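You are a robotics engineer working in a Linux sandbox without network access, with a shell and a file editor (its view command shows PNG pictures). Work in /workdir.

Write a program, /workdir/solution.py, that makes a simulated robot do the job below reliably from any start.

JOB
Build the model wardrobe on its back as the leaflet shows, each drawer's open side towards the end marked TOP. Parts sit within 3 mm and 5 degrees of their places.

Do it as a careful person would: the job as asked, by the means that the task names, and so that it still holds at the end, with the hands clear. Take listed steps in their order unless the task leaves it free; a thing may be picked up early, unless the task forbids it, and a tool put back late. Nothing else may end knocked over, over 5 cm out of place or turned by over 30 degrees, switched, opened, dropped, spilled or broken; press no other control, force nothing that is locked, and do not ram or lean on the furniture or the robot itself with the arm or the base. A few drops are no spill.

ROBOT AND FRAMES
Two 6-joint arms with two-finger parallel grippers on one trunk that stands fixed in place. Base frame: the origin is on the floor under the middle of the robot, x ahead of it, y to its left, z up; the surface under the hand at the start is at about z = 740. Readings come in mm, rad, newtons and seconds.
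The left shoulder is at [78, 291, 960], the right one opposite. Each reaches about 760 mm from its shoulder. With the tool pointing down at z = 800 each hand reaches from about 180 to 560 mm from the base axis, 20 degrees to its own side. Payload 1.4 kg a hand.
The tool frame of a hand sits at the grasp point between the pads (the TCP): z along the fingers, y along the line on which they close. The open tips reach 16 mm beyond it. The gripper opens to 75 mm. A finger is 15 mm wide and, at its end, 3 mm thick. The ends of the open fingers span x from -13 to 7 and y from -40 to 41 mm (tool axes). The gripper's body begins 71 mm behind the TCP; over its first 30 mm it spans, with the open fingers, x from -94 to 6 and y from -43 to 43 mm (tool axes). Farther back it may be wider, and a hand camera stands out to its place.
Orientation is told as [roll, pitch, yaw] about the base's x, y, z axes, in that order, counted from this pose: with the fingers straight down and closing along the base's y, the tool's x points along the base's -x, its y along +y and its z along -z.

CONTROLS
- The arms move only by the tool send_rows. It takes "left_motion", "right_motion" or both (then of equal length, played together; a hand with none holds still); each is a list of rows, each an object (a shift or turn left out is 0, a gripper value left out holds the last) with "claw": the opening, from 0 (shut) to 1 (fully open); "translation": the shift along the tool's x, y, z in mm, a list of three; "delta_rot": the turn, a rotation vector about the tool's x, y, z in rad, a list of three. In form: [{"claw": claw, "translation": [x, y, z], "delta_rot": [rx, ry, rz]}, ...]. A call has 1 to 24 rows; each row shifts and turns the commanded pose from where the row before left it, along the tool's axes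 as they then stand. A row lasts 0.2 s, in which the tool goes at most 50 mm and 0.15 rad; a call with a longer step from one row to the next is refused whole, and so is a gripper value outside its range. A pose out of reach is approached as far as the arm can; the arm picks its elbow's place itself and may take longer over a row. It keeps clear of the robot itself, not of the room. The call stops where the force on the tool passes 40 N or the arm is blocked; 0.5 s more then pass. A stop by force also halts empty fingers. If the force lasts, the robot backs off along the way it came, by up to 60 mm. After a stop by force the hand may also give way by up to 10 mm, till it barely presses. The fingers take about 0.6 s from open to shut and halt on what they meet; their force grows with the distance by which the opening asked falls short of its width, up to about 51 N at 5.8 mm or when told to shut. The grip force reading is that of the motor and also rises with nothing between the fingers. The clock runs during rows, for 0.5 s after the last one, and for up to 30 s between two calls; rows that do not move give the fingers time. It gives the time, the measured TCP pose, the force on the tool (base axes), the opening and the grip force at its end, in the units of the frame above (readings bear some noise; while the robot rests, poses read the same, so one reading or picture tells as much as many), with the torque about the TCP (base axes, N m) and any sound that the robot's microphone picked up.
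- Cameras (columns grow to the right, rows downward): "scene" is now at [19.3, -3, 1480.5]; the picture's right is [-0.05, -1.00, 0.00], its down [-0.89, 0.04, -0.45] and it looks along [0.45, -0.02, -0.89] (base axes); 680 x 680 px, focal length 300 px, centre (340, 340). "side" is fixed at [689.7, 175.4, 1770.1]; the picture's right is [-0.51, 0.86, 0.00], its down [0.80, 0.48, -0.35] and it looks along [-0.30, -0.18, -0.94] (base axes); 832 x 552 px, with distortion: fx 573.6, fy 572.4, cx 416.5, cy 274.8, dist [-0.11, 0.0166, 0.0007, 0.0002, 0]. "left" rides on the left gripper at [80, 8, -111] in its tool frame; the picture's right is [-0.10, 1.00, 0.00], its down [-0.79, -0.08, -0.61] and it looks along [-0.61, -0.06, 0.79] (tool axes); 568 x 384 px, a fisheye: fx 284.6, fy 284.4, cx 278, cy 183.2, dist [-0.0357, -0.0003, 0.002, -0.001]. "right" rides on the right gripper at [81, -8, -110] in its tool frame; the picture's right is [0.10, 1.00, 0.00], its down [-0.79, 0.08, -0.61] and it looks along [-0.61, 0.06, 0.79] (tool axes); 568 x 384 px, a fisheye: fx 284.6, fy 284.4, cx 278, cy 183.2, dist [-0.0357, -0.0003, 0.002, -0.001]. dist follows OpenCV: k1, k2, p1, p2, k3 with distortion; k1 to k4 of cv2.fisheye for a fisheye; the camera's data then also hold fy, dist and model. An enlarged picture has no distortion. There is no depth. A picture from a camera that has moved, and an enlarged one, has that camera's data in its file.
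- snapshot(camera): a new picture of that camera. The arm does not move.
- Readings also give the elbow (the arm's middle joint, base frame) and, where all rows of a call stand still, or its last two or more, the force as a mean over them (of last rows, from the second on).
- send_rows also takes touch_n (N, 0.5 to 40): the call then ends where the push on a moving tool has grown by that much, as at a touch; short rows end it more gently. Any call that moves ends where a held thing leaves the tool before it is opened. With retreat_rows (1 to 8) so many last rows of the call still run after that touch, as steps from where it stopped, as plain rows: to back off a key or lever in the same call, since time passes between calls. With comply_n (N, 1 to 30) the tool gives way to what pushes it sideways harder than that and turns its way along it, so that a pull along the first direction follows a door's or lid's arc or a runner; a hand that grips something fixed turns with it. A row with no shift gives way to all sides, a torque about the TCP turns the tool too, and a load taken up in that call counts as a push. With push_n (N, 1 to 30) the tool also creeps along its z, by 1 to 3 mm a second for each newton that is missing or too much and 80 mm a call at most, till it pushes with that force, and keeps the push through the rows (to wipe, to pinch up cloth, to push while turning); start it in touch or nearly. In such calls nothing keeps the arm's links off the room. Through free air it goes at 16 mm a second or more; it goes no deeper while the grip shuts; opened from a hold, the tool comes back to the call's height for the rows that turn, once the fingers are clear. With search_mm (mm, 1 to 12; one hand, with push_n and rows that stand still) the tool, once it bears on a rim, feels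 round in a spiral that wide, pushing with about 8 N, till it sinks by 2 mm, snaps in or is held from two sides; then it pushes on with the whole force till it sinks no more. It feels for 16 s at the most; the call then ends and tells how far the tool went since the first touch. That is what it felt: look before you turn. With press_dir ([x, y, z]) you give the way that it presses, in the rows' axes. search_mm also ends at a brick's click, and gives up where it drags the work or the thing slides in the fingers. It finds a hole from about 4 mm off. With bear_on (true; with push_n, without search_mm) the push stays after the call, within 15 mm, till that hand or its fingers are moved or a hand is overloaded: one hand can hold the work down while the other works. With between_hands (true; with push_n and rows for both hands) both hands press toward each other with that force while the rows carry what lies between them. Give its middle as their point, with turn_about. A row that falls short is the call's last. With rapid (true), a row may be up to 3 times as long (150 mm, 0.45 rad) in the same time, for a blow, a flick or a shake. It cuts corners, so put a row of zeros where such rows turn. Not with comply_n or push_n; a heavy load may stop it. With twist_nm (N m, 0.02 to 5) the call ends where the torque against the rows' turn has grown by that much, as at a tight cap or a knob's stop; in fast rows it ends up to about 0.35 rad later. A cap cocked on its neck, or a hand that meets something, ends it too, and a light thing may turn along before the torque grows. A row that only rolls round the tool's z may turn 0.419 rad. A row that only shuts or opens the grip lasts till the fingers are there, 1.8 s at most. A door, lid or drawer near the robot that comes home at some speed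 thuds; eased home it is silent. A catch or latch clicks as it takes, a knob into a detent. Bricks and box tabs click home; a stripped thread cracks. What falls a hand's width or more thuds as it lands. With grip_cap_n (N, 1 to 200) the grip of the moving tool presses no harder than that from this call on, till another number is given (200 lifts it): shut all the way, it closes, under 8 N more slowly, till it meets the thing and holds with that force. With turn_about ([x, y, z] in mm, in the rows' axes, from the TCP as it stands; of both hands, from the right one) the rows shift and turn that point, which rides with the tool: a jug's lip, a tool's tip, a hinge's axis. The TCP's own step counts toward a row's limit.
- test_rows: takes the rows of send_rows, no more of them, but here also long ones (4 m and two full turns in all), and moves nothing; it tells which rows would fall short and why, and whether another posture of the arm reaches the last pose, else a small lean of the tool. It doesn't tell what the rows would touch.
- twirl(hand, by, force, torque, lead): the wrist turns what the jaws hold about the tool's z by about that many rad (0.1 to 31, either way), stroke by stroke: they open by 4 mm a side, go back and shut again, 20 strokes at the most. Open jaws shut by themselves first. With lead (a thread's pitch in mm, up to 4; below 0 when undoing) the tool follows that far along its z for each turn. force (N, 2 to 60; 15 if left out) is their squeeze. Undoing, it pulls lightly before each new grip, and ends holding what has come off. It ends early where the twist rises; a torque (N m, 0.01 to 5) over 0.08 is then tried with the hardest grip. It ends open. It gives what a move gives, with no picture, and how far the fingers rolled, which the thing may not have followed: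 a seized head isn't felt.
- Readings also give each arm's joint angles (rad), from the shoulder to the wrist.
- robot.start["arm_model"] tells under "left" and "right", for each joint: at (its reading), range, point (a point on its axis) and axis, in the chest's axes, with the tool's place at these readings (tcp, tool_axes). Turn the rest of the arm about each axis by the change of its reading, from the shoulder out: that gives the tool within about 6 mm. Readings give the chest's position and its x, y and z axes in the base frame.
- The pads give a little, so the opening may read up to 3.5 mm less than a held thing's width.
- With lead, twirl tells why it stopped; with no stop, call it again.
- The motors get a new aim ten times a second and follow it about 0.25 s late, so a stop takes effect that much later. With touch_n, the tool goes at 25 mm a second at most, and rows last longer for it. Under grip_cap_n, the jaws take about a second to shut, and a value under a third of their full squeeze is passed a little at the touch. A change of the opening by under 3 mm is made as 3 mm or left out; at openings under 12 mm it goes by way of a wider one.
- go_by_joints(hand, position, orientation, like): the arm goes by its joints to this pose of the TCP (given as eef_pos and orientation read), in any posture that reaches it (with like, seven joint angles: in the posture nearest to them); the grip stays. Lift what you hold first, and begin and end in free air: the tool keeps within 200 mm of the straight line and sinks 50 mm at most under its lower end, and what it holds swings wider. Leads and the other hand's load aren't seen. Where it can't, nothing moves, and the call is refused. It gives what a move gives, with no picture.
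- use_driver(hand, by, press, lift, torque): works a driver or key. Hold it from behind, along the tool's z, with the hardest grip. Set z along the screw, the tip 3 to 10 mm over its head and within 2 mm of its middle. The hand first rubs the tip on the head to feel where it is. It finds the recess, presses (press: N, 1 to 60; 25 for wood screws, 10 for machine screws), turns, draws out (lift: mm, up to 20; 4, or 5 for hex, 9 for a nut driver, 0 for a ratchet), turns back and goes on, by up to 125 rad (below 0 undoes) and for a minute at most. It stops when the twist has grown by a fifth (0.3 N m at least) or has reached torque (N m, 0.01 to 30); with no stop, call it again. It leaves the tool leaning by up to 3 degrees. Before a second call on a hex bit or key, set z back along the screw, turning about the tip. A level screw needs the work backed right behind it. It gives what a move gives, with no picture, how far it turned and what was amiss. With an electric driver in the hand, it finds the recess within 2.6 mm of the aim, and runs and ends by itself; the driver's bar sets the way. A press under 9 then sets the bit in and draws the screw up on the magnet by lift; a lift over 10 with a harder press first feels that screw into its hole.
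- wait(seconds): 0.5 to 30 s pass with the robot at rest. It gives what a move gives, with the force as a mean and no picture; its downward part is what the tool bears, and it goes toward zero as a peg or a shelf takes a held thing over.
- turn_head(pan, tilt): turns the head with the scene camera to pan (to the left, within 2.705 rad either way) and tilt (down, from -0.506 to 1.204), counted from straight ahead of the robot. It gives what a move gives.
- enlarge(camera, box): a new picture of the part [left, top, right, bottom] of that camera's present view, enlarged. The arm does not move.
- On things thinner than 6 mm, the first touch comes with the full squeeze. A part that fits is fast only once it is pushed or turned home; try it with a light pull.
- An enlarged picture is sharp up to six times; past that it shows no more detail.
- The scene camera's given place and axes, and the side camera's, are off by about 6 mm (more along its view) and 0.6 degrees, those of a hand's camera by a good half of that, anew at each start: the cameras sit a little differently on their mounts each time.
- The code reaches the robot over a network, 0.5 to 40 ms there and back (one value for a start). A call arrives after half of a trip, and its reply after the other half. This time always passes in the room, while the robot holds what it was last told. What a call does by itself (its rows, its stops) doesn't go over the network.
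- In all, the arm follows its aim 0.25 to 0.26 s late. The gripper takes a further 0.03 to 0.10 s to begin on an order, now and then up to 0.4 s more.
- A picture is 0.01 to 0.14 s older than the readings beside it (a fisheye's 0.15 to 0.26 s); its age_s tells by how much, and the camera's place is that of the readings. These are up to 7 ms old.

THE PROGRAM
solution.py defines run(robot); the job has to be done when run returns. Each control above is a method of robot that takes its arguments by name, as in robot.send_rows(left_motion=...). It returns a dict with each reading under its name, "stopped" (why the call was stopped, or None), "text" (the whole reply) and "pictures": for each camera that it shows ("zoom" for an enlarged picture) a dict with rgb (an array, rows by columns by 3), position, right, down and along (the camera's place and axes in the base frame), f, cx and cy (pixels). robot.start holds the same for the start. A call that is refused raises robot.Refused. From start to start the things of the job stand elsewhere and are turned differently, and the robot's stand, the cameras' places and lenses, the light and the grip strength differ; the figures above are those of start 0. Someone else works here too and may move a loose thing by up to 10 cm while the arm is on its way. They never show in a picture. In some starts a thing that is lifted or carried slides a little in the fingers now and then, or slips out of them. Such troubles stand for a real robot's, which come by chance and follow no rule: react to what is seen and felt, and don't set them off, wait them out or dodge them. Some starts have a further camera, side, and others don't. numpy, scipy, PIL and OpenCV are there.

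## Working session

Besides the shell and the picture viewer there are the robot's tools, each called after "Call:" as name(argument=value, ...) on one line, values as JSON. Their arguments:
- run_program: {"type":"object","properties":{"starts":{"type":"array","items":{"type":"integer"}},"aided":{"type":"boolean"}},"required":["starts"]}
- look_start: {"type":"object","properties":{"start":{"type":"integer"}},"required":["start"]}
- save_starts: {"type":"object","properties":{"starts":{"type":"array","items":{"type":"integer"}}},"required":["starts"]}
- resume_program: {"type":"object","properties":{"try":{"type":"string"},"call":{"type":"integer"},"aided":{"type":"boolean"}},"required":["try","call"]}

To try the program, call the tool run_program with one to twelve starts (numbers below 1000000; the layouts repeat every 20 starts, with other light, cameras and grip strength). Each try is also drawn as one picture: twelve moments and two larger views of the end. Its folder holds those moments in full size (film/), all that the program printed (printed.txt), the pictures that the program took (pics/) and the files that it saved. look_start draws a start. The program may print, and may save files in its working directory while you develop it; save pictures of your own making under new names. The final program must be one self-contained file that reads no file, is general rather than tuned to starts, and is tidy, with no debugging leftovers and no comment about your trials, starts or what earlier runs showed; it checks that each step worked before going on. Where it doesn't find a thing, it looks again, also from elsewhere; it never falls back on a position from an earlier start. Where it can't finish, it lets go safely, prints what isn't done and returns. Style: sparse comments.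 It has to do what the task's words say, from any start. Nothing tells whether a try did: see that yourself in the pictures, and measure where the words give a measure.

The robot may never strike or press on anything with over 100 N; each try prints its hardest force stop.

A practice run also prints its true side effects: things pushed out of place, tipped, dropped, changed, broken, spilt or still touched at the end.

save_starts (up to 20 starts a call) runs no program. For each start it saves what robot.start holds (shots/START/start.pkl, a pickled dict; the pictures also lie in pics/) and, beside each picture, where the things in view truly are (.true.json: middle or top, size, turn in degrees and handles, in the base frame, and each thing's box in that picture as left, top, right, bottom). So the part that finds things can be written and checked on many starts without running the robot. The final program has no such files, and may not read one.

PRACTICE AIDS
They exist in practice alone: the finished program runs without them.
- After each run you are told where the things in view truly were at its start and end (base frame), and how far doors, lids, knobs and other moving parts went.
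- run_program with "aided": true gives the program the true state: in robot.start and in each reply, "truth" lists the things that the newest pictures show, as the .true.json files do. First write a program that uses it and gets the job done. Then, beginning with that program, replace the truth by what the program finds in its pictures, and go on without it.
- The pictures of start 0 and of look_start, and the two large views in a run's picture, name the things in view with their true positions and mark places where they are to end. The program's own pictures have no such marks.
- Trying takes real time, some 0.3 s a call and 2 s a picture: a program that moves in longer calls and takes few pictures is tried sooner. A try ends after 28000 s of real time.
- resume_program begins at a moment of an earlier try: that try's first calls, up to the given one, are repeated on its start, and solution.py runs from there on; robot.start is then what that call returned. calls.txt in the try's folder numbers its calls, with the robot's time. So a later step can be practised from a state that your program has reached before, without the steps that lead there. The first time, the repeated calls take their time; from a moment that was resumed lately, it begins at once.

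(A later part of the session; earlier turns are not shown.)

```bash
cd /workdir; cat src/h_job.py
```

```text
# ---------------------------------------------------------------- handling parts

ANY = np.inf
NEAR_EDGE = 226.0


class Handler:
    """Moves the arms about, and picks parts up and sets them down."""

    def __init__(self, bench):
        self.bench, self.planner = bench, Planner(bench)

    def park(self, *but):
        """Take the arms out of the way and out of the head's view, an empty hand first."""
        for arm in sorted(self.bench.arms, key=lambda a: a.held is not None):
            if not arm.parked and arm not in but:
                arm.follow(self.planner.route(arm, flat(250, 520 if arm.side == "left" else -560, 1000) @ DOWN))
                arm.parked = True

    def travel(self, arm, goal, gap=None, helper=None):
        self.park(arm, helper)
        arm.parked = False
        if gap is not None and abs(gap - arm.gap) > 2:
            arm.grip(gap)
        arm.follow(self.planner.route(arm, goal))

    def rise(self, arm, pace=8.0):
        """Go straight up until the hand and its load are above the build's height."""
        lowest = apply(arm.hand.local, hand_skin(round(arm.gap))[0])[:, 2].min()
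        if arm.held:
            lowest = min(lowest, arm.held.corners()[:, 2].min())
        if lowest < CRUISE - 8:
            with contextlib.suppress(OutOfReach):
                arm.line(within_reach(arm, shifted(arm.hand.local, UP * (CRUISE - 5 - lowest)), -0.15), pace)

    def look_at_build(self, arm, suspects=(), learn=False):
        return self.bench.observe(arm, self.bench.build_corners(), suspects, learn)

    def look_at(self, arm, part, suspects=(), learn=False):
        return self.bench.observe(arm, part.corners(), suspects, learn)

    def warm_up(self, arm):
        """Calibrate the hand and its camera over the back panel, unless that is done."""
        x, y = self.bench.back.world[:2, 3]
        side = 1 if arm.side == "left" else -1
        for dy, z, yaw in ((60, 170, 0), (30, 130, -50), (90, 140, 25)):
            if not arm.warm and (len(arm.drift.marks) < 3 or not arm.calibrated):
                self.travel(arm, within_reach(arm, flat(min(x, 390), y + side * dy, TABLE + z, side * yaw * DEG) @ DOWN), OPEN)
                if not arm.calibrated:
                    self.bench.calibrate(arm)
                self.look_at_build(arm, learn=True)
        arm.warm = True

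    def draw_near(self):
        """Pinch the back panel's near rim and pull the panel within easy reach."""
        bench, back, arm = self.bench, self.bench.back, self.bench.arms[0]
        between_racks = np.mean([p.world[1, 3] for p in bench.parts if p.name.endswith("rack")])
        for _ in range(4):
            quarter = round(-heading(back.world) / ACROSS)
            inner, outer = (SIDE_Y + GROOVE, back.width / 2) if quarter % 2 else (END_X + GROOVE, back.length / 2)
            pull = np.r_[np.array([NEAR_EDGE + outer, between_racks]) - back.world[:2, 3], 0]
            dev.log("pull", pull, heading(back.world) / DEG)  # dev
            if pull[0] > -20:
                return
            hold = flat(0, 0, 0, quarter * ACROSS) @ flat(-(inner + outer) / 2, 0, BED + 17, -ACROSS) @ DOWN
            self.travel(arm, shifted(back.world @ hold, UP * 40), outer - inner + 6)
            for height in (12, 10, 0):
                self.look_at_build(arm, learn=True)
                arm.line(shifted(back.world @ hold, UP * height), 6)
                arm.trim(shifted(back.world @ hold, UP * height), np.diag(1 / sigma(1, 1.5)), rounds=4)
            arm.grip(0)
            dev.log("rim", arm.gap)  # dev
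            start = arm.hand.local
            with contextlib.suppress(OutOfReach):
                for lead in (0, 14, 28):
                    left = pull - (arm.hand.local - start)[:3, 3] * [1, 1, 0]
                    if arm.gap > outer - inner - 4 and np.linalg.norm(left) > 8:
                        arm.slide(shifted(start, pull + lead * unit(left)), 5)
                        dev.log("pulled", arm.force, offset(start, arm.hand.local), offset(arm.read, arm.command))  # dev
            back.local = shifted(back.local, (arm.hand.local - start)[:3, 3] * [1, 1, 0])
            arm.relax()
            arm.grip(outer - inner + 6)
            arm.line(shifted(arm.hand.local, UP * 45))
            if not bench.find_build():
                raise Trouble("the back panel didn't follow the hand")

    def close_in(self, part, grip, way, above):
        """Bring the open fingers round a part, coming from the direction way, and shut them."""
        arm, planned = grip.arm, part.world
        for k, height in enumerate((above, 0, 0, 0, 0)):
            fit = self.look_at(arm, part, [part] * (k == 0), learn=k == 0)
            miss = offset(arm.hand.local, part.world @ grip.tool)
            dev.log("pick", part.name, height, fit.support(part), miss * [1, 1, 1, 57, 57, 57])  # dev
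            if k < 2 and part.tumbled and part.name not in BETWEEN and self.bench.turn_over(fit.views, part)[1]:
                raise Trouble(f"the {part.name} lies another way round")
            if fit.support(part)[0] < 0.5 or np.linalg.norm(offset(planned, part.world)[:3]) > 20:
                raise Trouble(f"the {part.name} is not where it was")
            if np.abs(miss / sigma(1.6, 1)).max() < (3 if k == 4 else 1):
                break
            if k == 4:
                raise Trouble(f"the fingers don't get round the {part.name}")
            where = shifted(part.world @ grip.tool, way * height)
            if k < 2:
                arm.line(where, 8)
            arm.trim(where, np.diag(1 / sigma((1, 1, 1.3) if k or part.tumbled else 2.5, 0.8)))
        arm.relax()
        arm.grip(0)
        dev.log("gripped", arm.gap)  # dev
        if not grip.width - 4.5 < arm.gap < grip.width + 2:
            raise Trouble(f"the fingers missed the {part.name}")

    def pick(self, part, grip, giver=None):
        arm, tool = grip.arm, part.world @ grip.tool
        gap = opening(grip.width, slack_for(part))
        way = part.world[:3, 2] if giver else unit(UP - tool[:3, 1] * tool[2, 1])
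        above = min(((part.corners() - tool[:3, 3]) @ way).max(), 30) + 24
        self.travel(arm, shifted(tool, way * (above + 27)), gap, giver)
        try:
            self.close_in(part, grip, way, above)
        except Trouble:
            arm.grip(gap)
            arm.line(shifted(arm.hand.local, way * max(above - (arm.hand.local - tool)[:3, 3] @ way, 1)), 6, free=False)
            raise
        held = centred(inv(arm.hand.local) @ part.world, grip.tool)
        part.rest(arm.hand, gripped(held), held)
        arm.held, arm.held_width = part, grip.width
        if giver:
            giver.held = None
            giver.grip(opening(giver.held_width, NARROW))
            giver.line(giver.hand.local @ pose((0, 0, -60)), 6, free=False)
            self.park(arm)
        else:
            arm.line(shifted(arm.hand.local, way * 20), 5, free=False)
            self.rise(arm, 12)
        fit = self.look_at(arm, part, [part], learn=True)
        dev.log("lifted", fit.support(part), twist(part.local @ grip.tool) * [1, 1, 1, 57, 57, 57])  # dev
        if fit.support(part)[0] < 0.5:
            raise Trouble(f"the {part.name} is not seen in the hand")

    def pass_on(self, giver, grip, where):
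        part = giver.held
        self.warm_up(grip.arm)
        self.travel(giver, where @ inv(part.local))
        self.look_at(giver, part, [part], learn=True)
        self.pick(part, grip, giver)

    def let_go(self, arm):
        arm.relax()
        arm.held.rest(None, SEATED)
        arm.held = None
        arm.grip(opening(arm.held_width, NARROW))

    def set_down(self, arm, spot):
        part = arm.held
        self.travel(arm, shifted(spot, UP * 25) @ inv(part.local))
        with contextlib.suppress(Trouble):
            self.look_at(arm, part, [part], learn=True)
        for height in (4, -1.5, -2.5, -3.5, -4.5):
            where = shifted(spot, UP * height) @ inv(part.local)
            arm.line(where, 4, free=height > 0)
            if height > 0:
                arm.trim(where, np.diag(1 / sigma((4, 4, 1.5), (0.5, 0.5, 3))))
            with contextlib.suppress(Trouble):
                self.look_at(arm, part)
            miss = offset(spot, part.world)
            dev.log("set down", height, miss * [1, 1, 1, 57, 57, 57])  # dev
            if miss[2] < 0.9 and np.abs(miss[3:5]).max() < 1.5 * DEG:
                break
        self.let_go(arm)
        part.rest(None, LYING if spot[2, 2] > 0.5 else FALLEN, moved(spot, miss * [1, 1, 0, 0, 0, 1]))
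        self.rise(arm)

    def check_facing(self, arm):
        """Show a broad side of the drawer in the hand to the head, to see which side is open."""
        part = arm.held
        for x, skew in ((360, 0), (400, 25), (400, -25)):
            shows = [flat(x, -130, CRUISE, (turn + skew) * DEG) @ inv(part.local) for turn in (90, -90)]
            self.travel(arm, within_reach(arm, max(shows, key=arm.linkage.room)))
            part.facing_seen = self.bench.tell_facing(self.look_at(arm, part, [part], learn=True).views[:1], part)
            if part.facing_seen:
                return
        raise Trouble("the drawer's open side doesn't show")


def present_grip(arm):
    return Grip(arm, inv(arm.held.local), arm.held_width, 0.0)


def centred(held, tool):
    """A part's pose in the hand once the shut fingers have squared it up between them."""
    miss = twist(held @ tool) * [1, 0, 1, 0, 1, 0]
    return pose(miss[:3], miss[3:]) @ inv(tool)


# ---------------------------------------------------------------- putting a part in

class Insertion:
    """A held part on its way into its opening, one end first.

    Lengths count from that end of the opening toward the other, and heights from the opening's edge.
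    A goal is the inset of the first end and the heights of both.
    """

    def __init__(self, handler, arm, place, end):
        self.handler, self.arm, self.back = handler, arm, handler.bench.back
        self.part = part = arm.held
        self.place, self.length = place, part.length
        self.corner = flat(end * part.length / 2, 0, 0, np.pi * (end > 0))
        self.depth = (DECK if part.name in SIDES else RIM) - place[2, 3]
        self.mouth = shifted(place, UP * self.depth) @ self.corner
        self.walls = [self.wall_at(x) for x in (0, part.length)]
        self.firm = self.walls[0] is None or self.walls[0].name not in SIDES
        self.aside, self.slotted = np.zeros(2), False

    def wall_at(self, x):
        for wall in self.handler.bench.parts:
            if wall.place is not None and wall.name in WALLS and self.part.name not in SIDES:
                if box_distance(apply(inv(wall.place) @ self.mouth, [(x, 0, -1)]), wall.shape.hull[None]) < 1.5:
                    return wall

    def strays(self):
        """How far each end of the opening lies from its drawn place."""
        out = np.zeros((2, 3))
        for k, wall in enumerate(self.walls):
            if wall:
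                point = (k * self.length, 0, 0)
                out[k] = apply(inv(self.mouth) @ wall.local @ inv(wall.place) @ self.mouth, point) - point
        return out * [1, self.part.name not in HANDLES, 0]

    def tips(self):
        return apply(self.part.world @ self.corner, [(0, 0, 0), (self.length, 0, 0)])

    def ends(self):
        """Where the two lower ends of the part are, each from its end of the opening."""
        return apply(inv(self.back.world @ self.mouth), self.tips()) - [(0, 0, 0), (self.length, 0, 0)] - self.strays()

    def inset(self):
        return self.ends()[0, 0] + self.strays()[0, 0]

    def tool(self, inset, first, second, sway=0.0):
        a, b = self.strays()[:, 1] + self.aside + sway
        turn = pose(r=(0, 0, (b - a) / self.length)) @ pose(r=(0, np.arcsin((first - second) / self.length), 0))
        return self.back.world @ self.mouth @ pose((inset, a, first)) @ turn @ inv(self.part.local @ self.corner)

    def awkwardness(self):
        tool = self.tool(5, 20, 33)
        return 100 * (not self.firm) + min(strain(self.arm, tool), 50) + np.arccos(-tool[2, 2])

    def weights(self, along, sideways, height=1.8):
        """Scales for the tool's errors, from tolerances at the part's two ends."""
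        axes, levers = (self.back.world @ self.mouth)[:3, :3].T, self.tips() - self.arm.hand.local[:3, 3]
        rows = [(0, 0, along), (0, 1, sideways[0]), (1, 1, sideways[1]), (0, 2, height), (1, 2, height)]
        return np.array([np.r_[axes[a], np.cross(levers[k], axes[a])] / within for k, a, within in rows]
                        + [np.r_[0, 0, 0, axes[0]] / (0.8 * DEG)])

    def look(self, *what):
        self.handler.look_at_build(self.arm)
        ends = self.ends()
        dev.log(*what, ends.ravel(), self.strays()[:, :2].ravel(), self.arm.force)  # dev
        for wall in self.walls:
            if wall and wall.name in SIDES and abs(wall.error()[3]) > 6 * DEG:
                raise Trouble(f"the {wall.name} leans")
        if self.slotted and ends[0, 0] > 2.2:
            raise Trouble(f"the {self.part.name} has come out of its slot")
        return ends

    def press(self, goal, pace):
        """Go to a goal while the first end bears on the end of the opening."""
        along = (self.back.world @ self.mouth)[:3, 0]
        self.arm.line(self.tool(*goal), pace, free=False, ahead=along * min(goal[0] - self.inset(), 0))

    def line_up(self, goal, sideways, touching=False):
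        """Bring the part to a goal, with its ends in line within these tolerances."""
        self.press(goal, 3) if touching else self.arm.line(self.tool(*goal), 3)
        for attempt in range(4):
            self.arm.trim(self.tool(*goal), self.weights(3.5 if touching else 1.3, sideways), free=not touching)
            ends = self.look("line up", goal)
            if ((np.abs(ends[:, 1] - self.aside) < np.multiply(sideways, 1.3) + 0.1 * attempt).all()
                    and (touching or abs(self.inset() - goal[0]) < 2) and np.abs(ends[:, 2] - goal[1:]).max() < 3):
                break

    def work_in(self, goal, watch, passed):
        """Press toward a goal, feeling from side to side with the watched ends, until the part has passed."""
        sway = np.zeros(2)
        for attempt in range(4):
            self.arm.slide(self.tool(*goal, sway), 0.5) if attempt else self.press(goal, 2)
            ends = self.look("work in", goal, sway)
            if passed(ends):
                return True
            off = (ends[:, 1] - self.aside)[watch]
            sway[watch] = -np.sign(off + 0.25 * np.sign(sway[watch])) * (1.8 + 0.9 * attempt)
        return False

    def gate(self, before, beyond, watch, passed, within=0.4):
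        """Take the watched ends past an edge; while the second end is watched, the first is in touch."""
        touching = 1 in watch
        sideways = [within if k in watch else ANY if touching else 1.5 for k in (0, 1)]
        for _ in range(4):
            self.line_up(before, sideways, touching)
< truncated lines 302-320 >
...pth - 1 - attempt] * 2, sway), 1)
            ends = self.look("bottom", sway)
        if ends[:, 2].max() > 14 - self.depth:
            raise Trouble(f"the {self.part.name} sticks")

    def hover(self):
        self.handler.travel(self.arm, self.tool(6, 22, 35))
        self.handler.look_at_build(self.arm, [self.part], learn=True)
        dev.log("hover", self.ends().ravel())  # dev

    def into_groove(self):
        self.hover()
        self.gate((2.5, 3, 10), (2.5, -4.5, 6), [0], lambda e: e[0, 2] < -1.5)
        self.gate((-2, -3, 4), (-2.5, -7, -7), [1], lambda e: e[:, 2].max() < -3.5)

    def find_slot(self):
        """Wipe the first end along its wall, askew, so that its leading corner catches on the slot's side."""
        skew = np.array([0, 8 * DEG * self.length])
        way = max((-1, 1), key=lambda s: min(self.arm.linkage.room(self.tool(6, h, h + 15, s * skew)) for h in (-6, 22)))
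        self.aside = way * (skew - 4)
        self.hover()
        self.line_up((7, 6, 21), (2.5, 5))
        for attempt in range(4):
            self.line_up((7, -6, 9), (2, 5))
            self.arm.line(self.tool(2.5 - 0.5 * attempt, -6, 9), 2, free=False)
            for inset, sweep in ((-0.5, 10), (-2.5, 13)) if self.firm else ((0.5, 7.5), (-1, 9.5)):
                self.arm.slide(self.tool(inset, -6, 9, way * sweep), 1)
                x, y, z = self.look("wipe", way, inset)[0]
                if x < 1.3 + z * -15 / self.length and abs(y) < 2.2 and z < -1.5:
                    self.aside, self.slotted = np.zeros(2), True
                    return
                if y * way > 2:
                    break
        raise Trouble(f"the {self.part.name} doesn't find its slot")

    def into_slots(self):
        self.find_slot()
        inset = -2.0 if self.firm else -0.7
        self.gate((inset, -6, 5), (inset, -8, -5), [1], lambda e: e[:, 2].max() < -1.5)
        if self.firm:
            return self.bottom_out(-1.5)
        # Low down, a push on a side would lever it over: the board slides the last of the way by itself.
        self.slotted = False
        for height in (-28, -44):
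            self.lower(0, height)
            for _ in range(3):
                if abs(self.inset()) > 0.8:
                    self.arm.trim(self.tool(0, height, height), self.weights(0.5, (1.5, 1.5), 3), free=False)
                    self.look("centre")
        self.arm.slide(self.tool(0, -54, -54), 3)
        if self.look("down", -54)[:, 2].max() > -45:
            raise Trouble(f"the {self.part.name} sticks")

    def into_bay(self):
        self.hover()
        self.gate((5, 4, 15), (5, -5, 6), [0], lambda e: e[0, 2] < -1.5, 0.8)
        self.gate((-2, -5, 5), (-2, -6, -4), [1], lambda e: e[:, 2].max() < -1.5, 0.8)
        self.gate((-1.5, -5, -3), (-1.5, -18, -15), [0, 1], lambda e: e[:, 2].max() < -11, 0.5)
        self.bottom_out(-1.5)

    def onto_shelves(self):
        """Lay a door down a little off its place, on its neighbour if it has one, and slide it home."""
        outward, first = np.sign(self.mouth[1, 1]), self.mouth[1, 3] < HANGING_Y
        aside, rests = (3.5, -self.depth) if first else (-3.0, 5.4 - self.depth)
        self.aside = np.full(2, aside * outward)
        self.hover()
        self.gate((6, 4, 16), (6, rests + 1, 7), [0], lambda e: e[0, 2] < -2, 1.0)
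        self.gate((-2, rests + 1, 4), (-2, rests - 1, rests - 2), [1], lambda e: e[:, 2].max() < -2.5, 1.0)
        self.aside = np.zeros(2)
        for attempt in range(6):
            reach = -(1.5 + attempt) if first else 0.5 + 0.6 * attempt
            self.arm.slide(self.tool(-0.5, -0.5 - self.depth, -0.5 - self.depth, reach * outward), 0.8)
            ends = self.look("door", reach)
            if (ends[:, 1] * outward).max() < 0.2 if first else (ends[:, 1] * outward).min() > -0.6:
                break

    def carry_out(self):
        ways = {"drawer": self.into_bay, "door": self.onto_shelves} | dict.fromkeys(SIDES, self.into_groove)
        ways.get(self.part.name, self.into_slots)()
        self.handler.let_go(self.arm)
        self.part.settle_in(self.back, self.place)
        self.settle()
        self.handler.rise(self.arm)

    def settle(self):
        """See the part seated; rock a wall between the parted fingers until it has dropped into its groove."""
        arm, part = self.arm, self.part
        middle = arm.hand.local
        for attempt in range(4):
            fit = self.handler.look_at_build(arm, [part])
            dev.log("settle", part.name, fit.support(part), part.error() * [1, 1, 1, 57, 57, 57])  # dev
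            if part.seated() or part.name in SIDES or part.name not in WALLS:
                return
            middle = moved(middle, np.r_[middle[:3, 1] * apply(inv(middle), part.corners())[:, 1].mean(), 0, 0, 0])
            reach = (arm.gap - arm.held_width) / 2 + 2.5 + attempt
            for aside in (reach, -reach, 0):
                arm.line(middle @ pose((0, aside, 0)), 1.5, free=False)


# ---------------------------------------------------------------- the job

class Job(Handler):
    def __init__(self, bench):
        super().__init__(bench)
        self.target, self.upset, self.ready = None, False, False
        self.setbacks = collections.Counter()

    def open_steps(self):
        done = {p.step for p in self.bench.parts if p.place is not None}
        return [k for k in range(len(STEPS)) if k not in done]

    def prepare(self):
        bench = self.bench
        self.park()
        bench.face_table()
        for name in ("left rack", "right rack", "back"):
            self.seek(name)
        self.warm_up(bench.arms[0])
        self.draw_near()
        self.inspect()
        self.ready = True

    def lookouts(self):
        """Sets of pictures of the table: the head's first, then each hand's from several places."""
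        self.park()
        yield self.bench.tiles()
        for arm, side in zip(self.bench.arms, (1, -1)):
            for x, y in ((300, 330), (470, 200), (380, 480), (380, 30)):
                if not arm.held:
                    self.travel(arm, within_reach(arm, flat(x, side * y, TABLE + 230) @ DOWN), OPEN)
                    yield [arm.view(wide=True)]

    def seek(self, name):
        """Look for a kind of thing until one that is not yet built in is known."""
        lookouts = self.lookouts()
        while not any(p.name == name and p.place is None for p in self.bench.parts):
            views = next(lookouts, None)
            if views is None:
                raise Trouble(f"no {name} is to be seen")
            self.bench.take_stock(views)

    def retrieve(self, part):
        """Find where a dropped part has landed, from the head and then from close by."""
        bench = self.bench
        rummage = bench.rummage(part)
        guess = rummage.spot([rummage.after], TABLE, 1)[0]
        top = bench.overhead(apply(guess, rummage.corners + 20 * np.sign(rummage.corners)))
        bench.missing.remove(part)
        bench.parts.append(part)
        bench.lay(part, guess)
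        part.tumbled = True
        try:
            for arm in sorted((a for a in bench.arms if not a.held), key=lambda a: abs(a.linkage.base[1] - guess[1, 3])):
                self.warm_up(arm)
                for turn in (50, -40):
                    yaw = np.arctan2(*(guess[:3, 3] - arm.linkage.base)[1::-1]) - np.sign(arm.linkage.base[1]) * turn * DEG
                    self.travel(arm, within_reach(arm, flat(*guess[:2, 3], max(guess[2, 3], TABLE + 40) + 125, yaw) @ DOWN), OPEN)
                    self.look_at(arm, part, learn=True)
                    views = [top, arm.view(wide=True)]
                    if bench.identify(views, part, rummage.spot(views, TABLE, 4)):
                        return
            raise Trouble(f"the dropped {part.name} is not to be made out")
        except Trouble:
            bench.lose(part)
            raise

    def fetch(self, step):
        name, place = STEPS[step]
        self.seek(name)
        free = [p for p in self.bench.parts if p.name == name and p.place is None]
        plans = [(p, self.planner.first_grip(p, place)) for p in [p for p in free if p.step == step] or free]
        self.target = free[0]
        if not any(grip for _, grip in plans):
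            raise Trouble(f"no hand can take the {name} where it is")
        self.target, grip = min((plan for plan in plans if plan[1]), key=lambda plan: plan[1].cost)
        dev.log("PLAN", name, grip.arm.side, grip.cost, grip.tool[:3, 3], grip.tool[:3, 2], grip.tool[:3, 1])  # dev
        self.target.step = step
        self.warm_up(grip.arm)
        self.pick(self.target, grip)
        return grip.arm

    def advance(self):
        """Put the next part in, or get a better grip on it."""
        bench, planner = self.bench, self.planner
        arm = next((a for a in bench.arms if a.held), None) or self.fetch(self.open_steps()[0])
        part, place = arm.held, STEPS[arm.held.step][1]
        if part.name == "drawer" and not part.facing_seen and upright(present_grip(arm)):
            self.check_facing(arm)
        grip = present_grip(arm)
        if upright(grip) and (goal := planner.goal_for(part, place, grip)) is not None:
            place = inv(bench.back.world) @ goal
            min((Insertion(self, arm, place, end) for end in (-1, 1)), key=Insertion.awkwardness).carry_out()
            self.inspect()
        elif not upright(grip) and (plan := planner.hand_over(part, place, grip)):
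            dev.log("PASS", plan[0], twist(plan[1].tool), twist(plan[2]))  # dev
            self.pass_on(arm, *plan[1:])
        else:
            self.set_down(arm, planner.resting_spot(part, place, grip))

    def inspect(self):
        """Check all that is built; stand leaning sides up, and mark what is out of its place as still to do."""
        bench = self.bench
        for _ in range(4):
            self.park()
            placed = bench.check_build()
            leaning = [p for p in placed if p.name in SIDES and abs(p.error()[3]) > 2 * DEG]
            if not leaning:
                break
            self.straighten(max(leaning, key=lambda p: abs(p.error()[3])))
        for part in [p for p in placed if not p.seated(1 if p is self.target or p.name == "door" else 1.8)]:
            dev.log("UNSEATED", part.name, twist(inv(STEPS[part.step][1]) @ part.local) * [1, 1, 1, 57, 57, 57])  # dev
            # A wall that bears other parts stays in; what went in last may be wedging it.
            culprit = self.target if any(part.bears(p) for p in placed) else part
            if culprit.place is not None and not any(culprit.bears(p) for p in placed):
                culprit.rest(bench.back, SEATED)
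                self.setbacks[culprit.step] += 1
        for part in bench.dropped():
            raise Trouble(f"the {part.name} is gone from its place")
        bench.remember()

    def straighten(self, side):
        """Push a leaning side upright with the shut fingers."""
        way = np.sign(side.error()[3])

        def beside(hold, angle, gap, height):
            top = apply(leaning(angle), (0, 0, side.height))[1]
            return self.bench.back.world @ side.place @ pose((0, top - way * (THICK / 2 + 4.5 + gap), side.height + height)) @ hold

        holds = [pose((x, 0, 0), (0, 0, turn)) @ pose(r=(0, lean * DEG, 0)) @ DOWN @ pose((0, 0, -16))
                 for x in (-30, 0, 30) for turn in (0, np.pi) for lean in (-15, 0, 15)]
        arm, hold = max(itertools.product([a for a in self.bench.arms if not a.held], holds),
                        key=lambda o: o[0].linkage.room(beside(o[1], 0, 0, 25)))
        self.warm_up(arm)
        self.travel(arm, beside(hold, side.error()[3], 5, 25), 0)
        for height in (7, -8):
            self.look_at_build(arm, [side], learn=height > 0)
            arm.line(beside(hold, side.error()[3], 5, height), 5)
            arm.trim(beside(hold, side.error()[3], 5, height), np.diag(1 / sigma(2, 2)))
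        for angle in (1, 0, -1):
            arm.line(beside(hold, angle * way * DEG, 0, -8), 2, free=False)
            self.look_at_build(arm, [side])
            dev.log("straighten", side.error() * [1, 1, 1, 57, 57, 57], arm.force)  # dev
            if side.error()[3] * way < 1.2 * DEG:
                break
        arm.line(beside(hold, 0, 4, -8), 4)
        self.rise(arm)

    def free_hand(self, arm):
        """After trouble: find out what the hand holds, and take it up and out of the work."""
        arm.relax()
        if part := arm.held:
            arm.grip(0)
            if not arm.grasps():
                arm.held = None
                self.bench.lose(part)
        elif 1.5 < arm.gap < OPEN and arm.shut:
            arm.grip(min(arm.gap + 10, OPEN))
        self.rise(arm, 5)

    def recover(self):
        bench = self.bench
        for arm in bench.arms:
            self.free_hand(arm)
        self.park()
        if bench.back and not bench.find_build():
            raise Trouble("the back panel is not to be seen")
        if self.target in bench.parts and self.target.place is None and not any(a.held for a in bench.arms):
            bench.confirm(self.target)
        if bench.missing:
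            bench.take_stock(bench.tiles())
        for part in bench.dropped():
            self.park()
            self.retrieve(part)
        if self.ready:
            if not any(p.step is not None for p in bench.parts):
                self.draw_near()
            self.inspect()
        self.upset = False

    def build(self):
        while steps := self.open_steps() or self.upset * [len(STEPS)]:
            if self.setbacks[steps[0]] > 6 or len(STEPS) - len(steps) >= dev.opts.get("upto", 99):
                return
            dev.checkpoint(self, (steps[0], self.upset))  # dev
            try:
                self.recover() if self.upset else self.advance() if self.ready else self.prepare()
                self.setbacks[steps[0]] += 0.2
            except Trouble as trouble:
                dev.log("TROUBLE", trouble)  # dev
                print(f"Setback: {trouble}.")
                self.setbacks[steps[0]] += 1
                self.upset = True

    def finish(self):
        """Leave both hands empty and clear of the work, and say what is not done."""
        for arm in self.bench.arms:
            try:
                self.free_hand(arm)
                if part := arm.held:
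                    self.set_down(arm, self.planner.resting_spot(part, None, present_grip(arm)))
                self.park()
            except Trouble as trouble:
                print(f"The {arm.side} hand is not clear: {trouble}.")
        undone = [STEPS[k][0] for k in self.open_steps()]
        undone += [f"{p.name} (out of place)" for p in self.bench.parts if p.place is not None and not p.seated(1.5)]
        print("Not done: " + ", ".join(undone) + "." if undone else "The wardrobe is built.")


def run(robot):
    job = Job(Bench(robot))
    job.build()
    job.finish()
```

```bash
cd /workdir; sed -n 298,324p src/h_job.py; cat src/f_bench.py
```

```text
        touching = 1 in watch
        sideways = [within if k in watch else ANY if touching else 1.5 for k in (0, 1)]
        for _ in range(4):
            self.line_up(before, sideways, touching)
            if passed(self.ends()) or self.work_in(beyond, watch, passed):
                return
        raise Trouble(f"the {self.part.name} doesn't go in")

    def lower(self, inset, height):
        self.press((inset, height, height), 4)
        return self.look("down", height)

    def bottom_out(self, inset):
        """Take the part down; one that goes between walls may slide the last of the way by itself."""
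        walled = self.part.name in BETWEEN
        if not walled:
            self.lower(inset, -self.depth / 2)
        ends = self.lower(inset, 0.5 - self.depth)
        for attempt in range(4):
            if ends[:, 2].max() < (8 if walled else 2.5) - self.depth:
                break
            sway = -np.sign(ends[:, 1]) * 1.5 * attempt
            self.arm.slide(self.tool(inset, *[-self.depth - 1 - attempt] * 2, sway), 1)
            ends = self.look("bottom", sway)
        if ends[:, 2].max() > 14 - self.depth:
            raise Trouble(f"the {self.part.name} sticks")



# ---------------------------------------------------------------- the bench as the cameras see it

REGION = (170, 790, -620, 520)
KIT = ["left rack", "right rack", "back", "stand"] + ["door"] * 2 + ["drawer"] * 3
# For each kind of thing: the turns to try, the grid's pitch and how many candidates to check.
SEARCHES = {"left rack": ((-0.4, 0.4), 4, 3), "right rack": ((-0.4, 0.4), 4, 3), "back": ((-np.pi, np.pi), 3, 3),
            "stand": ((-0.5, 0.5), 2, 3), "door": ((-np.pi, np.pi), 3, 8), "drawer": ((0, np.pi), 2, 6)}

# How far a part strays from its expected pose as a rule, and how far to search when it isn't there.
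Freedom = collections.namedtuple("Freedom", "play roam")
FIXED = Freedom(sigma((0.2, 0.2, 0.05), (0.01, 0.01, 0.05)), None)
LYING = Freedom(sigma((0.5, 0.5, 0.1), (0.02, 0.02, 0.2)), sigma((5, 5, 0.01), (0.01, 0.01, 2.5)))
IN_RACK = Freedom(sigma((2, 0.4, 0.2), (1, 0.1, 0.2)), sigma((6, 0.3, 0.1), (2, 0.05, 0.1)))
WOBBLY = Freedom(sigma((0.6, 0.4, 0.2), (1.0, 0.1, 0.2)), sigma((0.5, 0.3, 0.3), (6, 0.02, 0.1)))
FALLEN = Freedom(sigma(1, 1), sigma(3, 3))
SEATED = Freedom(sigma((0.6, 0.5, 0.25), (0.6, 0.1, 0.25)), sigma((1, 0.5, 4), (1, 1.5, 0.3)))


def gripped(local):
    """Between the pads a part can slide along them, and turn about the line on which they close."""
    shut = np.abs(local[1, :3]) > 0.7
    return Freedom(sigma(np.where(shut, 0.15, 0.5), np.where(shut, 0.4, 0.2)),
                   sigma(np.where(shut, 0.3, 4), np.where(shut, 3, 0.3)))


def leaning(angle):
    """How a board stands in its groove when it leans by this angle."""
    foot = -np.sign(angle) * THICK / 2
    slid = np.sign(angle) * max((DECK - BED) * np.tan(abs(angle)) - (GROOVE - THICK / 2), 0)
    return pose((0, foot + slid, 0), (angle, 0, 0)) @ pose((0, -foot, 0))


class Part(Frame):
    """A body with the pose that it is expected near, and how far it may stray from that."""

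    def __init__(self, name, local, parent=None):
        super().__init__(local, parent, SHAPES[name], name)
        self.length, self.width, self.height = self.shape.hull[1] - self.shape.hull[0]
        self.seat, self.freedom, self.home = local, IN_RACK if parent else LYING, (parent, local)
        self.place, self.step, self.facing_seen, self.tumbled = None, None, False, False
        self.load = [Part(kind, flat(*at), self) for kind, *at in RACKED.get(name, [])]

    def error(self):
        return twist(inv(self.place) @ self.local)

    def expected(self):
        if self.freedom is WOBBLY:
            return self.place @ leaning(self.error()[3])
        if self.freedom is LYING:
            turn = self.local[:2, :3] @ self.seat[:2, :3].T
            shift = self.local[:2, 3] - self.seat[:2, 3]
            return moved(self.seat, np.r_[shift, 0, 0, 0, np.arctan2(turn[1, 0] - turn[0, 1], np.trace(turn))])
        return self.seat

    def rest(self, parent, freedom, seat=None):
        self.hang_on(parent)
        self.freedom, self.place = freedom, None
        self.local = self.seat = self.local if seat is None else seat

    def settle_in(self, back, place):
        self.rest(back, WOBBLY if self.name in SIDES else SEATED, place)
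        self.place = place

    def seated(self, leeway=1.0):
        middle, error = (0, 0, self.height / 2), inv(self.place) @ self.local
        shift = (apply(error, middle) - middle) * [0.4 if self.name in BETWEEN else 1, 1, 1]
        turn = rotvec(error) * [self.name != "rail", 1, 1]
        return max(np.linalg.norm(shift) / 2.4, np.linalg.norm(turn) / (3 * DEG)) < leeway

    def bears(self, other):
        """Whether another part sits in this one's slots."""
        ends = apply(inv(self.world), other.corners())
        return self.name in WALLS and other.step > self.step and box_distance(ends, self.shape.hull[None]).min() < 0.5

    def flip(self, axis):
        """Turn the model over about one of its own axes."""
        middle = block(self.name)[0]
        turn = pose(middle, np.pi * np.eye(3)[axis]) @ pose(-middle)
        self.local, self.seat = self.local @ turn, self.seat @ turn

    def corners(self):
        return apply(self.world, list(itertools.product(*self.shape.hull.T)))


class Bench:
    def __init__(self, robot):
        self.robot, self.rng = robot, np.random.default_rng(0)
        self.arms = [Arm(robot, side) for side in ("left", "right")]
        self.head = Frame(np.eye(4))
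        self.eye = Frame(np.eye(4), self.head)
        self.plinth = Frame(np.eye(4), shape=PLINTH)
        self.parts, self.back, self.before = [], None, None
        self.missing = [Part(name, flat(0, 0, TABLE)) for name in KIT]

    def limbs(self, *but):
        return [b for arm in self.arms if arm not in but for b in [arm.hand] + arm.links]

    def bodies(self):
        return self.parts + [self.plinth] + self.limbs()

    def obstacles(self, *but):
        return [b for b in self.parts + [self.plinth] if b not in but]

    def build_corners(self, margin=0):
        spans = (-128 - margin, 128 + margin), (-115 - margin, 115 + margin), (10, 80)
        return apply(self.back.world, list(itertools.product(*spans)))

    def face_table(self):
        self.robot.turn_head(pan=0.0, tilt=1.08)
        picture = self.robot.snapshot(camera="scene")["pictures"]["scene"]
        self.head.local = camera_pose(picture)
        self.whole = View(picture, self.eye)

    def overhead(self, points):
        """An enlarged picture from the head that shows the points."""
        uv = self.whole.project(points)
        side = int(np.clip(np.ptp(uv, axis=0).max() + 10, 114, 680))
        left, top = np.clip((uv.min(0) + uv.max(0) - side) / 2, 0, 680 - side).astype(int).tolist()
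        picture = self.robot.enlarge(camera="scene", box=[left, top, left + side, top + side])["pictures"]["zoom"]
        self.head.local = camera_pose(picture)
        return View(picture, self.eye)

    def overview(self):
        return self.overhead(np.array(list(itertools.product(REGION[:2], REGION[2:], [TABLE]))))

    def tiles(self):
        ys = np.linspace(REGION[2], REGION[3], 4)
        return [self.overhead(np.array(list(itertools.product(xs, (y0 - 15, y1 + 15), (TABLE, TABLE + 70)))))
                for xs in ((REGION[0], 560), (440, REGION[1])) for y0, y1 in zip(ys, ys[1:])]

    def in_view(self, views):
        def shows(view, part):
            uv = view.project(part.corners())
            return (uv.max(0) > 0).all() and (uv.min(0) < view.size).all()
        return [p for p in self.parts if any(shows(v, p) for v in views)]

    def adjust(self, views, loose=None, prior=None):
        """Fit all that the views show; loose widens the play of what may have moved."""
        wanted = self.in_view(views)
        spread = {p: p.freedom.play for p in wanted} | (loose or {})
        return Fit(views, wanted, self.bodies(), spread, {p: p.expected() for p in wanted} | (prior or {}))

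    def hunt(self, views, frame, spread, reach=30):
        """Search for one frame by the edges that move with it."""
        wanted = [p for p in self.in_view(views) if any((frame in p.chain()) != (frame in v.frame.chain()) for v in views)]
        search(views, wanted, self.bodies(), {frame: spread}, self.rng, reach)

    def improve(self, fit, views, frame, spread, loose, prior, coarse=False):
        """Search for a frame, and keep the new fit if clearly more edges agree with it."""
        before = {f: f.local for f in fit.frames + [frame]}
        if coarse:
            self.hunt([v.halved() for v in views], frame, spread, 45)
        self.hunt(views, frame, spread / (3 if coarse else 1), 40)
        trial = self.adjust(views, loose | {frame: spread / 2}, prior | {frame: frame.local})
        dev.log("      improve", frame.name, fit.worth(), trial.worth(), offset(before[frame], frame.local) * [1, 1, 1, 57, 57, 57])  # dev
        sunk = isinstance(frame, Part) and frame.place is not None and frame.error()[2] < -1.5
        if trial.worth() > fit.worth() + 12 and not sunk:
            if isinstance(frame, Part) and frame.freedom is not LYING and frame.freedom is not WOBBLY:
                frame.seat = frame.local
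            prior[frame] = frame.expected() if isinstance(frame, Part) else frame.local
            return trial
        for f, T in before.items():
            f.local = T
        return fit

    def review(self, fit, views, loose, prior, suspects=()):
        """Search for the parts that don't show where they are expected."""
        for part in sorted(self.in_view(views), key=lambda p: len(p.chain())):
            share, found = fit.support(part)
            doubtful = share < (0.6 if part.freedom is SEATED else 0.8) and fit.tried(part) - found > 14
            if part.freedom.roam is not None and (part in suspects or doubtful):
                fit = self.improve(fit, views, part, part.freedom.roam, loose, prior)
        return fit

    def observe(self, arm, points, suspects=(), learn=False):
        """Look with the head and the hand, and bring the hand and all that is in view up to date."""
        dev.before(self, arm, points, suspects, learn)  # dev
        views = top, own = self.overhead(points), arm.view()
        guess = arm.hand.local
        doubt = np.repeat(np.linalg.norm(arm.drift.predict(arm.read)[1].reshape(2, 3), axis=1) / 1.4, 3)
        loose, prior = {arm.hand: doubt * 1.5 if learn else sigma(1.2, 0.35)}, {arm.hand: guess}
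        helpers = [a for a in self.arms if a is not arm and a.held and not a.parked]
        loose |= {a.hand: sigma(1.5, 0.4) for a in helpers}
        if doubt[0] > 3:
            self.hunt([own.halved()], arm.hand, doubt * 0.7, 45)
        if learn:
            self.hunt([own], arm.hand, sigma(1.8, 0.5))
        fit = self.adjust(views, loose, prior)
        if fit.support(view=own)[0] < 0.7:
            fit = self.improve(fit, views, arm.hand, sigma(1.8, 0.5), loose, prior)
        fit = self.review(fit, views, loose, prior, suspects)
        if fit.support(view=own)[0] < 0.6:
            fit = self.review(self.improve(fit, views, arm.hand, np.maximum(doubt, sigma(5, 1.5)), loose, prior, True), views, loose, prior)
        share, found = fit.support(view=own)
        dev.observed(self, arm, fit, top, own, guess)  # dev
        if share < 0.55 or found < 25:
            arm.hand.local = guess
            raise Trouble("the hand camera's picture doesn't match the bench")
        if arm.held and np.abs(twist(inv(arm.held.seat) @ arm.held.local) / arm.held.freedom.play).max() > 2.5:
            arm.held.seat = arm.held.local
        arm.sighted(learn)
        for helper in helpers:
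            helper.sighted(False)
        return fit

    def calibrate(self, arm):
        """Find where the camera sits on the hand, by the open fingers in its picture."""
        tips, mount = Frame(np.eye(4), arm.hand, FINGERTIPS), arm.eye.local
        view = arm.view()
        search([view], [tips], [tips], {arm.eye: sigma(2.5, 0.3)}, self.rng)
        fit = Fit([view], [tips], [tips], {arm.eye: sigma(3, 0.35)}, {arm.eye: mount})
        arm.calibrated = fit.support()[0] > 0.6
        dev.log("mount", arm.side, fit.support(), offset(mount, arm.eye.local))  # dev
        if not arm.calibrated:
            arm.eye.local = mount

    def tint(self, views, part, points):
        """How yellow the part looks at some points of its own."""
        points, values = apply(part.world, points), []
        for view in views:
            uv = view.project(points)
            uv = uv[view.inside(uv) & ~hidden(view.frame.world[:3, 3], points, self.bodies())]
            _, green, blue = view.picture["rgb"][tuple(uv.round().astype(int).T[::-1])].astype(float).T
            values.extend((green - blue) / (green + blue + 1))
        return np.median(values) if values else np.nan

    def has_handle(self, views, part):
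        """Whether a brass handle stands where the model has it."""
        top = part.height - HANDLES[part.name]
        y, reach = (-15, 22) if part.name == "door" else (0, 13)
        xs = np.linspace(-reach, reach, 7)
        handle = [(x, y + dy, part.height) for x in xs for dy in (-1.5, 1.5)]
        face = [(x * 2.4, dy, top) for x in xs[[0, 1, 5, 6]] for dy in (-10, 0, 10)]
        return self.tint(views, part, handle) > self.tint(views, part, face) + 0.06

    def shows(self, fit, views, part, share, whole=False):
        support, found = fit.support(None if whole else part)
        return support > share and found > 20 and (part.name not in HANDLES or self.has_handle(views, part))

    def discover(self, views, root):
        """Put root where the views show it, at its present height and tilt, with all that hangs on it."""
        yaws, cell, tries = SEARCHES[root.name]
        group = [p for p in self.parts if root in p.chain()]
        others = [b for b in self.bodies() if b not in group]
        kept, best = root.local, None
        tall = root.name.endswith("rack")
        for T in Survey(views, REGION, others, cell).spot(root, group[tall:], tries, yaws):
            root.local = T
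            spread = {root: sigma((3, 3, 0.3 if self.back else 4), (0.3, 0.3, 1.5))}
            search(views, group, self.bodies(), spread, self.rng, 14)
            fit = Fit(views, group, self.bodies(), spread)
            if self.shows(fit, views, root, best[0] if best else 0.55 if root.step is None else 0.8, True):
                best = fit.support()[0], root.local
        root.local = best[1] if best else kept
        dev.log("discover", root.name, best and best[0], root.local[:3, 3], heading(root.local) / DEG)  # dev
        return best is not None

    def is_near(self, views, part, spread):
        """Whether the views show the part about where it is put."""
        self.hunt(views, part, spread, 45)
        if part.freedom is not LYING and part.freedom is not WOBBLY:
            part.seat = part.local
        fit = self.adjust(views, {part: spread})
        dev.log("near?", part.name, fit.support(part), part.local[:3, 3])  # dev
        return self.shows(fit, views, part, 0.78)

    def find(self, views, part):
        """Look for a thing in its place in the build, in its rack, and standing on the table."""
        if part.step is not None:
            part.settle_in(self.back, STEPS[part.step][1])
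            if self.is_near(views, part, part.freedom.roam):
                return True
        if part.home[0]:
            part.rest(part.home[0], IN_RACK, part.home[1])
            if self.is_near(views, part, IN_RACK.roam * [3, 1, 1, 1, 1, 1]):
                return True
        part.rest(None, LYING, flat(0, 0, TABLE))
        return part.name in KIT and self.discover(views, part)

    def lose(self, part):
        self.parts.remove(part)
        self.missing.append(part)
        part.facing_seen = False

    def dropped(self):
        return [p for p in self.missing if p.step is not None]

    def remember(self):
        """Keep a picture of the table, to tell later where a dropped part has landed."""
        self.before = self.overview(), {p: Frame(p.world, shape=p.shape) for p in self.parts}

    def rummage(self, part):
        picture, places = self.before
        return Rummage(picture, self.overview(), [places[p] for p in places if p is part] + self.limbs(), block(part.name)[1], self.rng)

    def lay(self, part, T):
        """Put a fallen part with the middle of its block at a pose."""
        roll = np.arctan2(-T[2, 1], T[2, 2]) * (part.name == "rail")
        part.rest(None, FALLEN, T @ pose(r=(roll, 0, 0)) @ pose(-block(part.name)[0]))

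    def turn_over(self, views, part):
        """Flip the part's model if it clearly fits better so, or as well and upright; gives the fit and whether it did."""
        start, tries = (part.local, part.seat), []
        for axis in (None, 0, 1, 2):
            part.local, part.seat = start
            if axis is not None:
                part.flip(axis)
            fit = Fit(views, [part], self.bodies(), {part: part.freedom.play})
            upright = 4 * part.world[2, 2] * (part.name in REVERSIBLE)
            handle = 40 * (part.name in HANDLES and self.has_handle(views, part))
            tries.append((fit.worth() + upright + handle + 6 * (axis is None), fit, axis, part.local, part.seat))
        dev.log("flips", part.name, [round(t[0]) for t in tries])  # dev
        _, fit, axis, part.local, part.seat = max(tries, key=lambda t: t[0])
        return fit, axis is not None

    def identify(self, views, part, guesses):
        """Take the guess that the views bear out best, and tell whether they do so well."""
        tries = []
        for T in guesses:
            self.lay(part, T)
            search(views, [part], self.bodies(), {part: sigma(1.5, 1.5)}, self.rng, 14)
            tries.append((self.turn_over(views, part)[0], part.local))
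        fit, T = max(tries, key=lambda t: t[0].worth())
        part.rest(None, FALLEN, T)
        dev.log("identify", part.name, *["%.2f/%d" % fit.support(view=v) for v in views], twist(T) * [1, 1, 1, 57.3, 57.3, 57.3])  # dev
        [dev.shown(fit, v, k) for k, v in enumerate(views)]  # dev
        return all(fit.support(view=v)[0] > 0.6 and fit.support(view=v)[1] > 15 for v in views)

    def confirm(self, part):
        """Count a loose part as lost unless the head sees it where it should be."""
        views = [self.overhead(part.corners())]
        if not self.shows(self.review(self.adjust(views), views, {}, {}, [part]), views, part, 0.7):
            self.lose(part)

    def take_stock(self, views):
        """Look in the views for every thing that is missing."""
        queue = list(self.missing)
        for part in queue:
            self.parts += [part] + part.load
            if not self.find(views, part):
                del self.parts[-1 - len(part.load):]
                continue
            self.missing.remove(part)
            if part.name == "back":
                self.back = part
                roots = {p: sigma((20, 20, 0.01), (0.002, 0.002, 5)) for p in self.parts if p.parent is None}
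                self.adjust(views, roots | {self.eye: sigma(6, 0.6)})
                queue += [p for p in self.missing if p.name.endswith("rack")]
            if part.name == "drawer" and part.place is None:
                self.tell_facing(views, part)
        self.adjust(views)
        for part in self.parts:
            if part.name in RACKED:
                part.rest(None, FIXED, part.expected())

    def find_build(self):
        """Bring the back panel's pose up to date; tells whether the head sees it."""
        views = [self.overhead(self.build_corners(25))]
        for spread in (1, 3, 10):
            self.hunt(views, self.back, sigma((spread, spread, 0.01), (0.01, 0.01, spread / 3)), 45)
            fit = self.adjust(views, {self.back: sigma((10, 10, 0.05), (0.02, 0.02, 3))})
            if fit.support(self.back)[0] > 0.75:
                return True
        return self.discover(self.tiles(), self.back)

    def check_build(self):
        """Bring the built parts up to date from the head's view, and return those that are there."""
        views = [self.overhead(self.build_corners())]
        placed = [p for p in self.parts if p.place is not None]
        fit = self.review(self.adjust(views), views, {}, {}, [p for p in placed if p.name in SIDES])
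        dev.shown(fit, views[0])  # dev
        dev.log("built", *["%.2f/%d" % fit.support(p) for p in placed])  # dev
        for part in placed:
            if fit.support(part)[0] < 0.35 and fit.tried(part) > 30:
                dev.log("GONE", part.name)  # dev
                self.lose(part)
        return [p for p in placed if p in self.parts]

    def tell_facing(self, views, drawer):
        """Turn a drawer's model so that it opens where the views show a dark inside; tells whether they settle it."""
        others = [b for b in self.bodies() if b is not drawer]
        for view, side in itertools.product(views, (1, -1)):
            eye = view.frame.world[:3, 3]
            points = apply(drawer.world, list(itertools.product(np.linspace(-30, 30, 13), [side * 18.3], np.linspace(8, 48, 8))))
            uv = view.project(points)
            uv = uv[view.inside(uv) & ~hidden(eye, points, others)]
            if side * unit(eye - points.mean(0)) @ drawer.world[:3, 1] > 0.22 and len(uv) > 0.8 * len(points):
                dark, light = np.percentile(view.colours(uv).mean(1), (8, 92))
                dev.log("facing", side, dark / light)  # dev
                if not 0.62 < dark / light < 0.78:
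                    if (dark / light < 0.7) != (side > 0):
                        drawer.flip(2)
                    return Fit(views, [drawer], self.bodies(), {drawer: drawer.freedom.play}).support()[0] > 0.7
        return False
```

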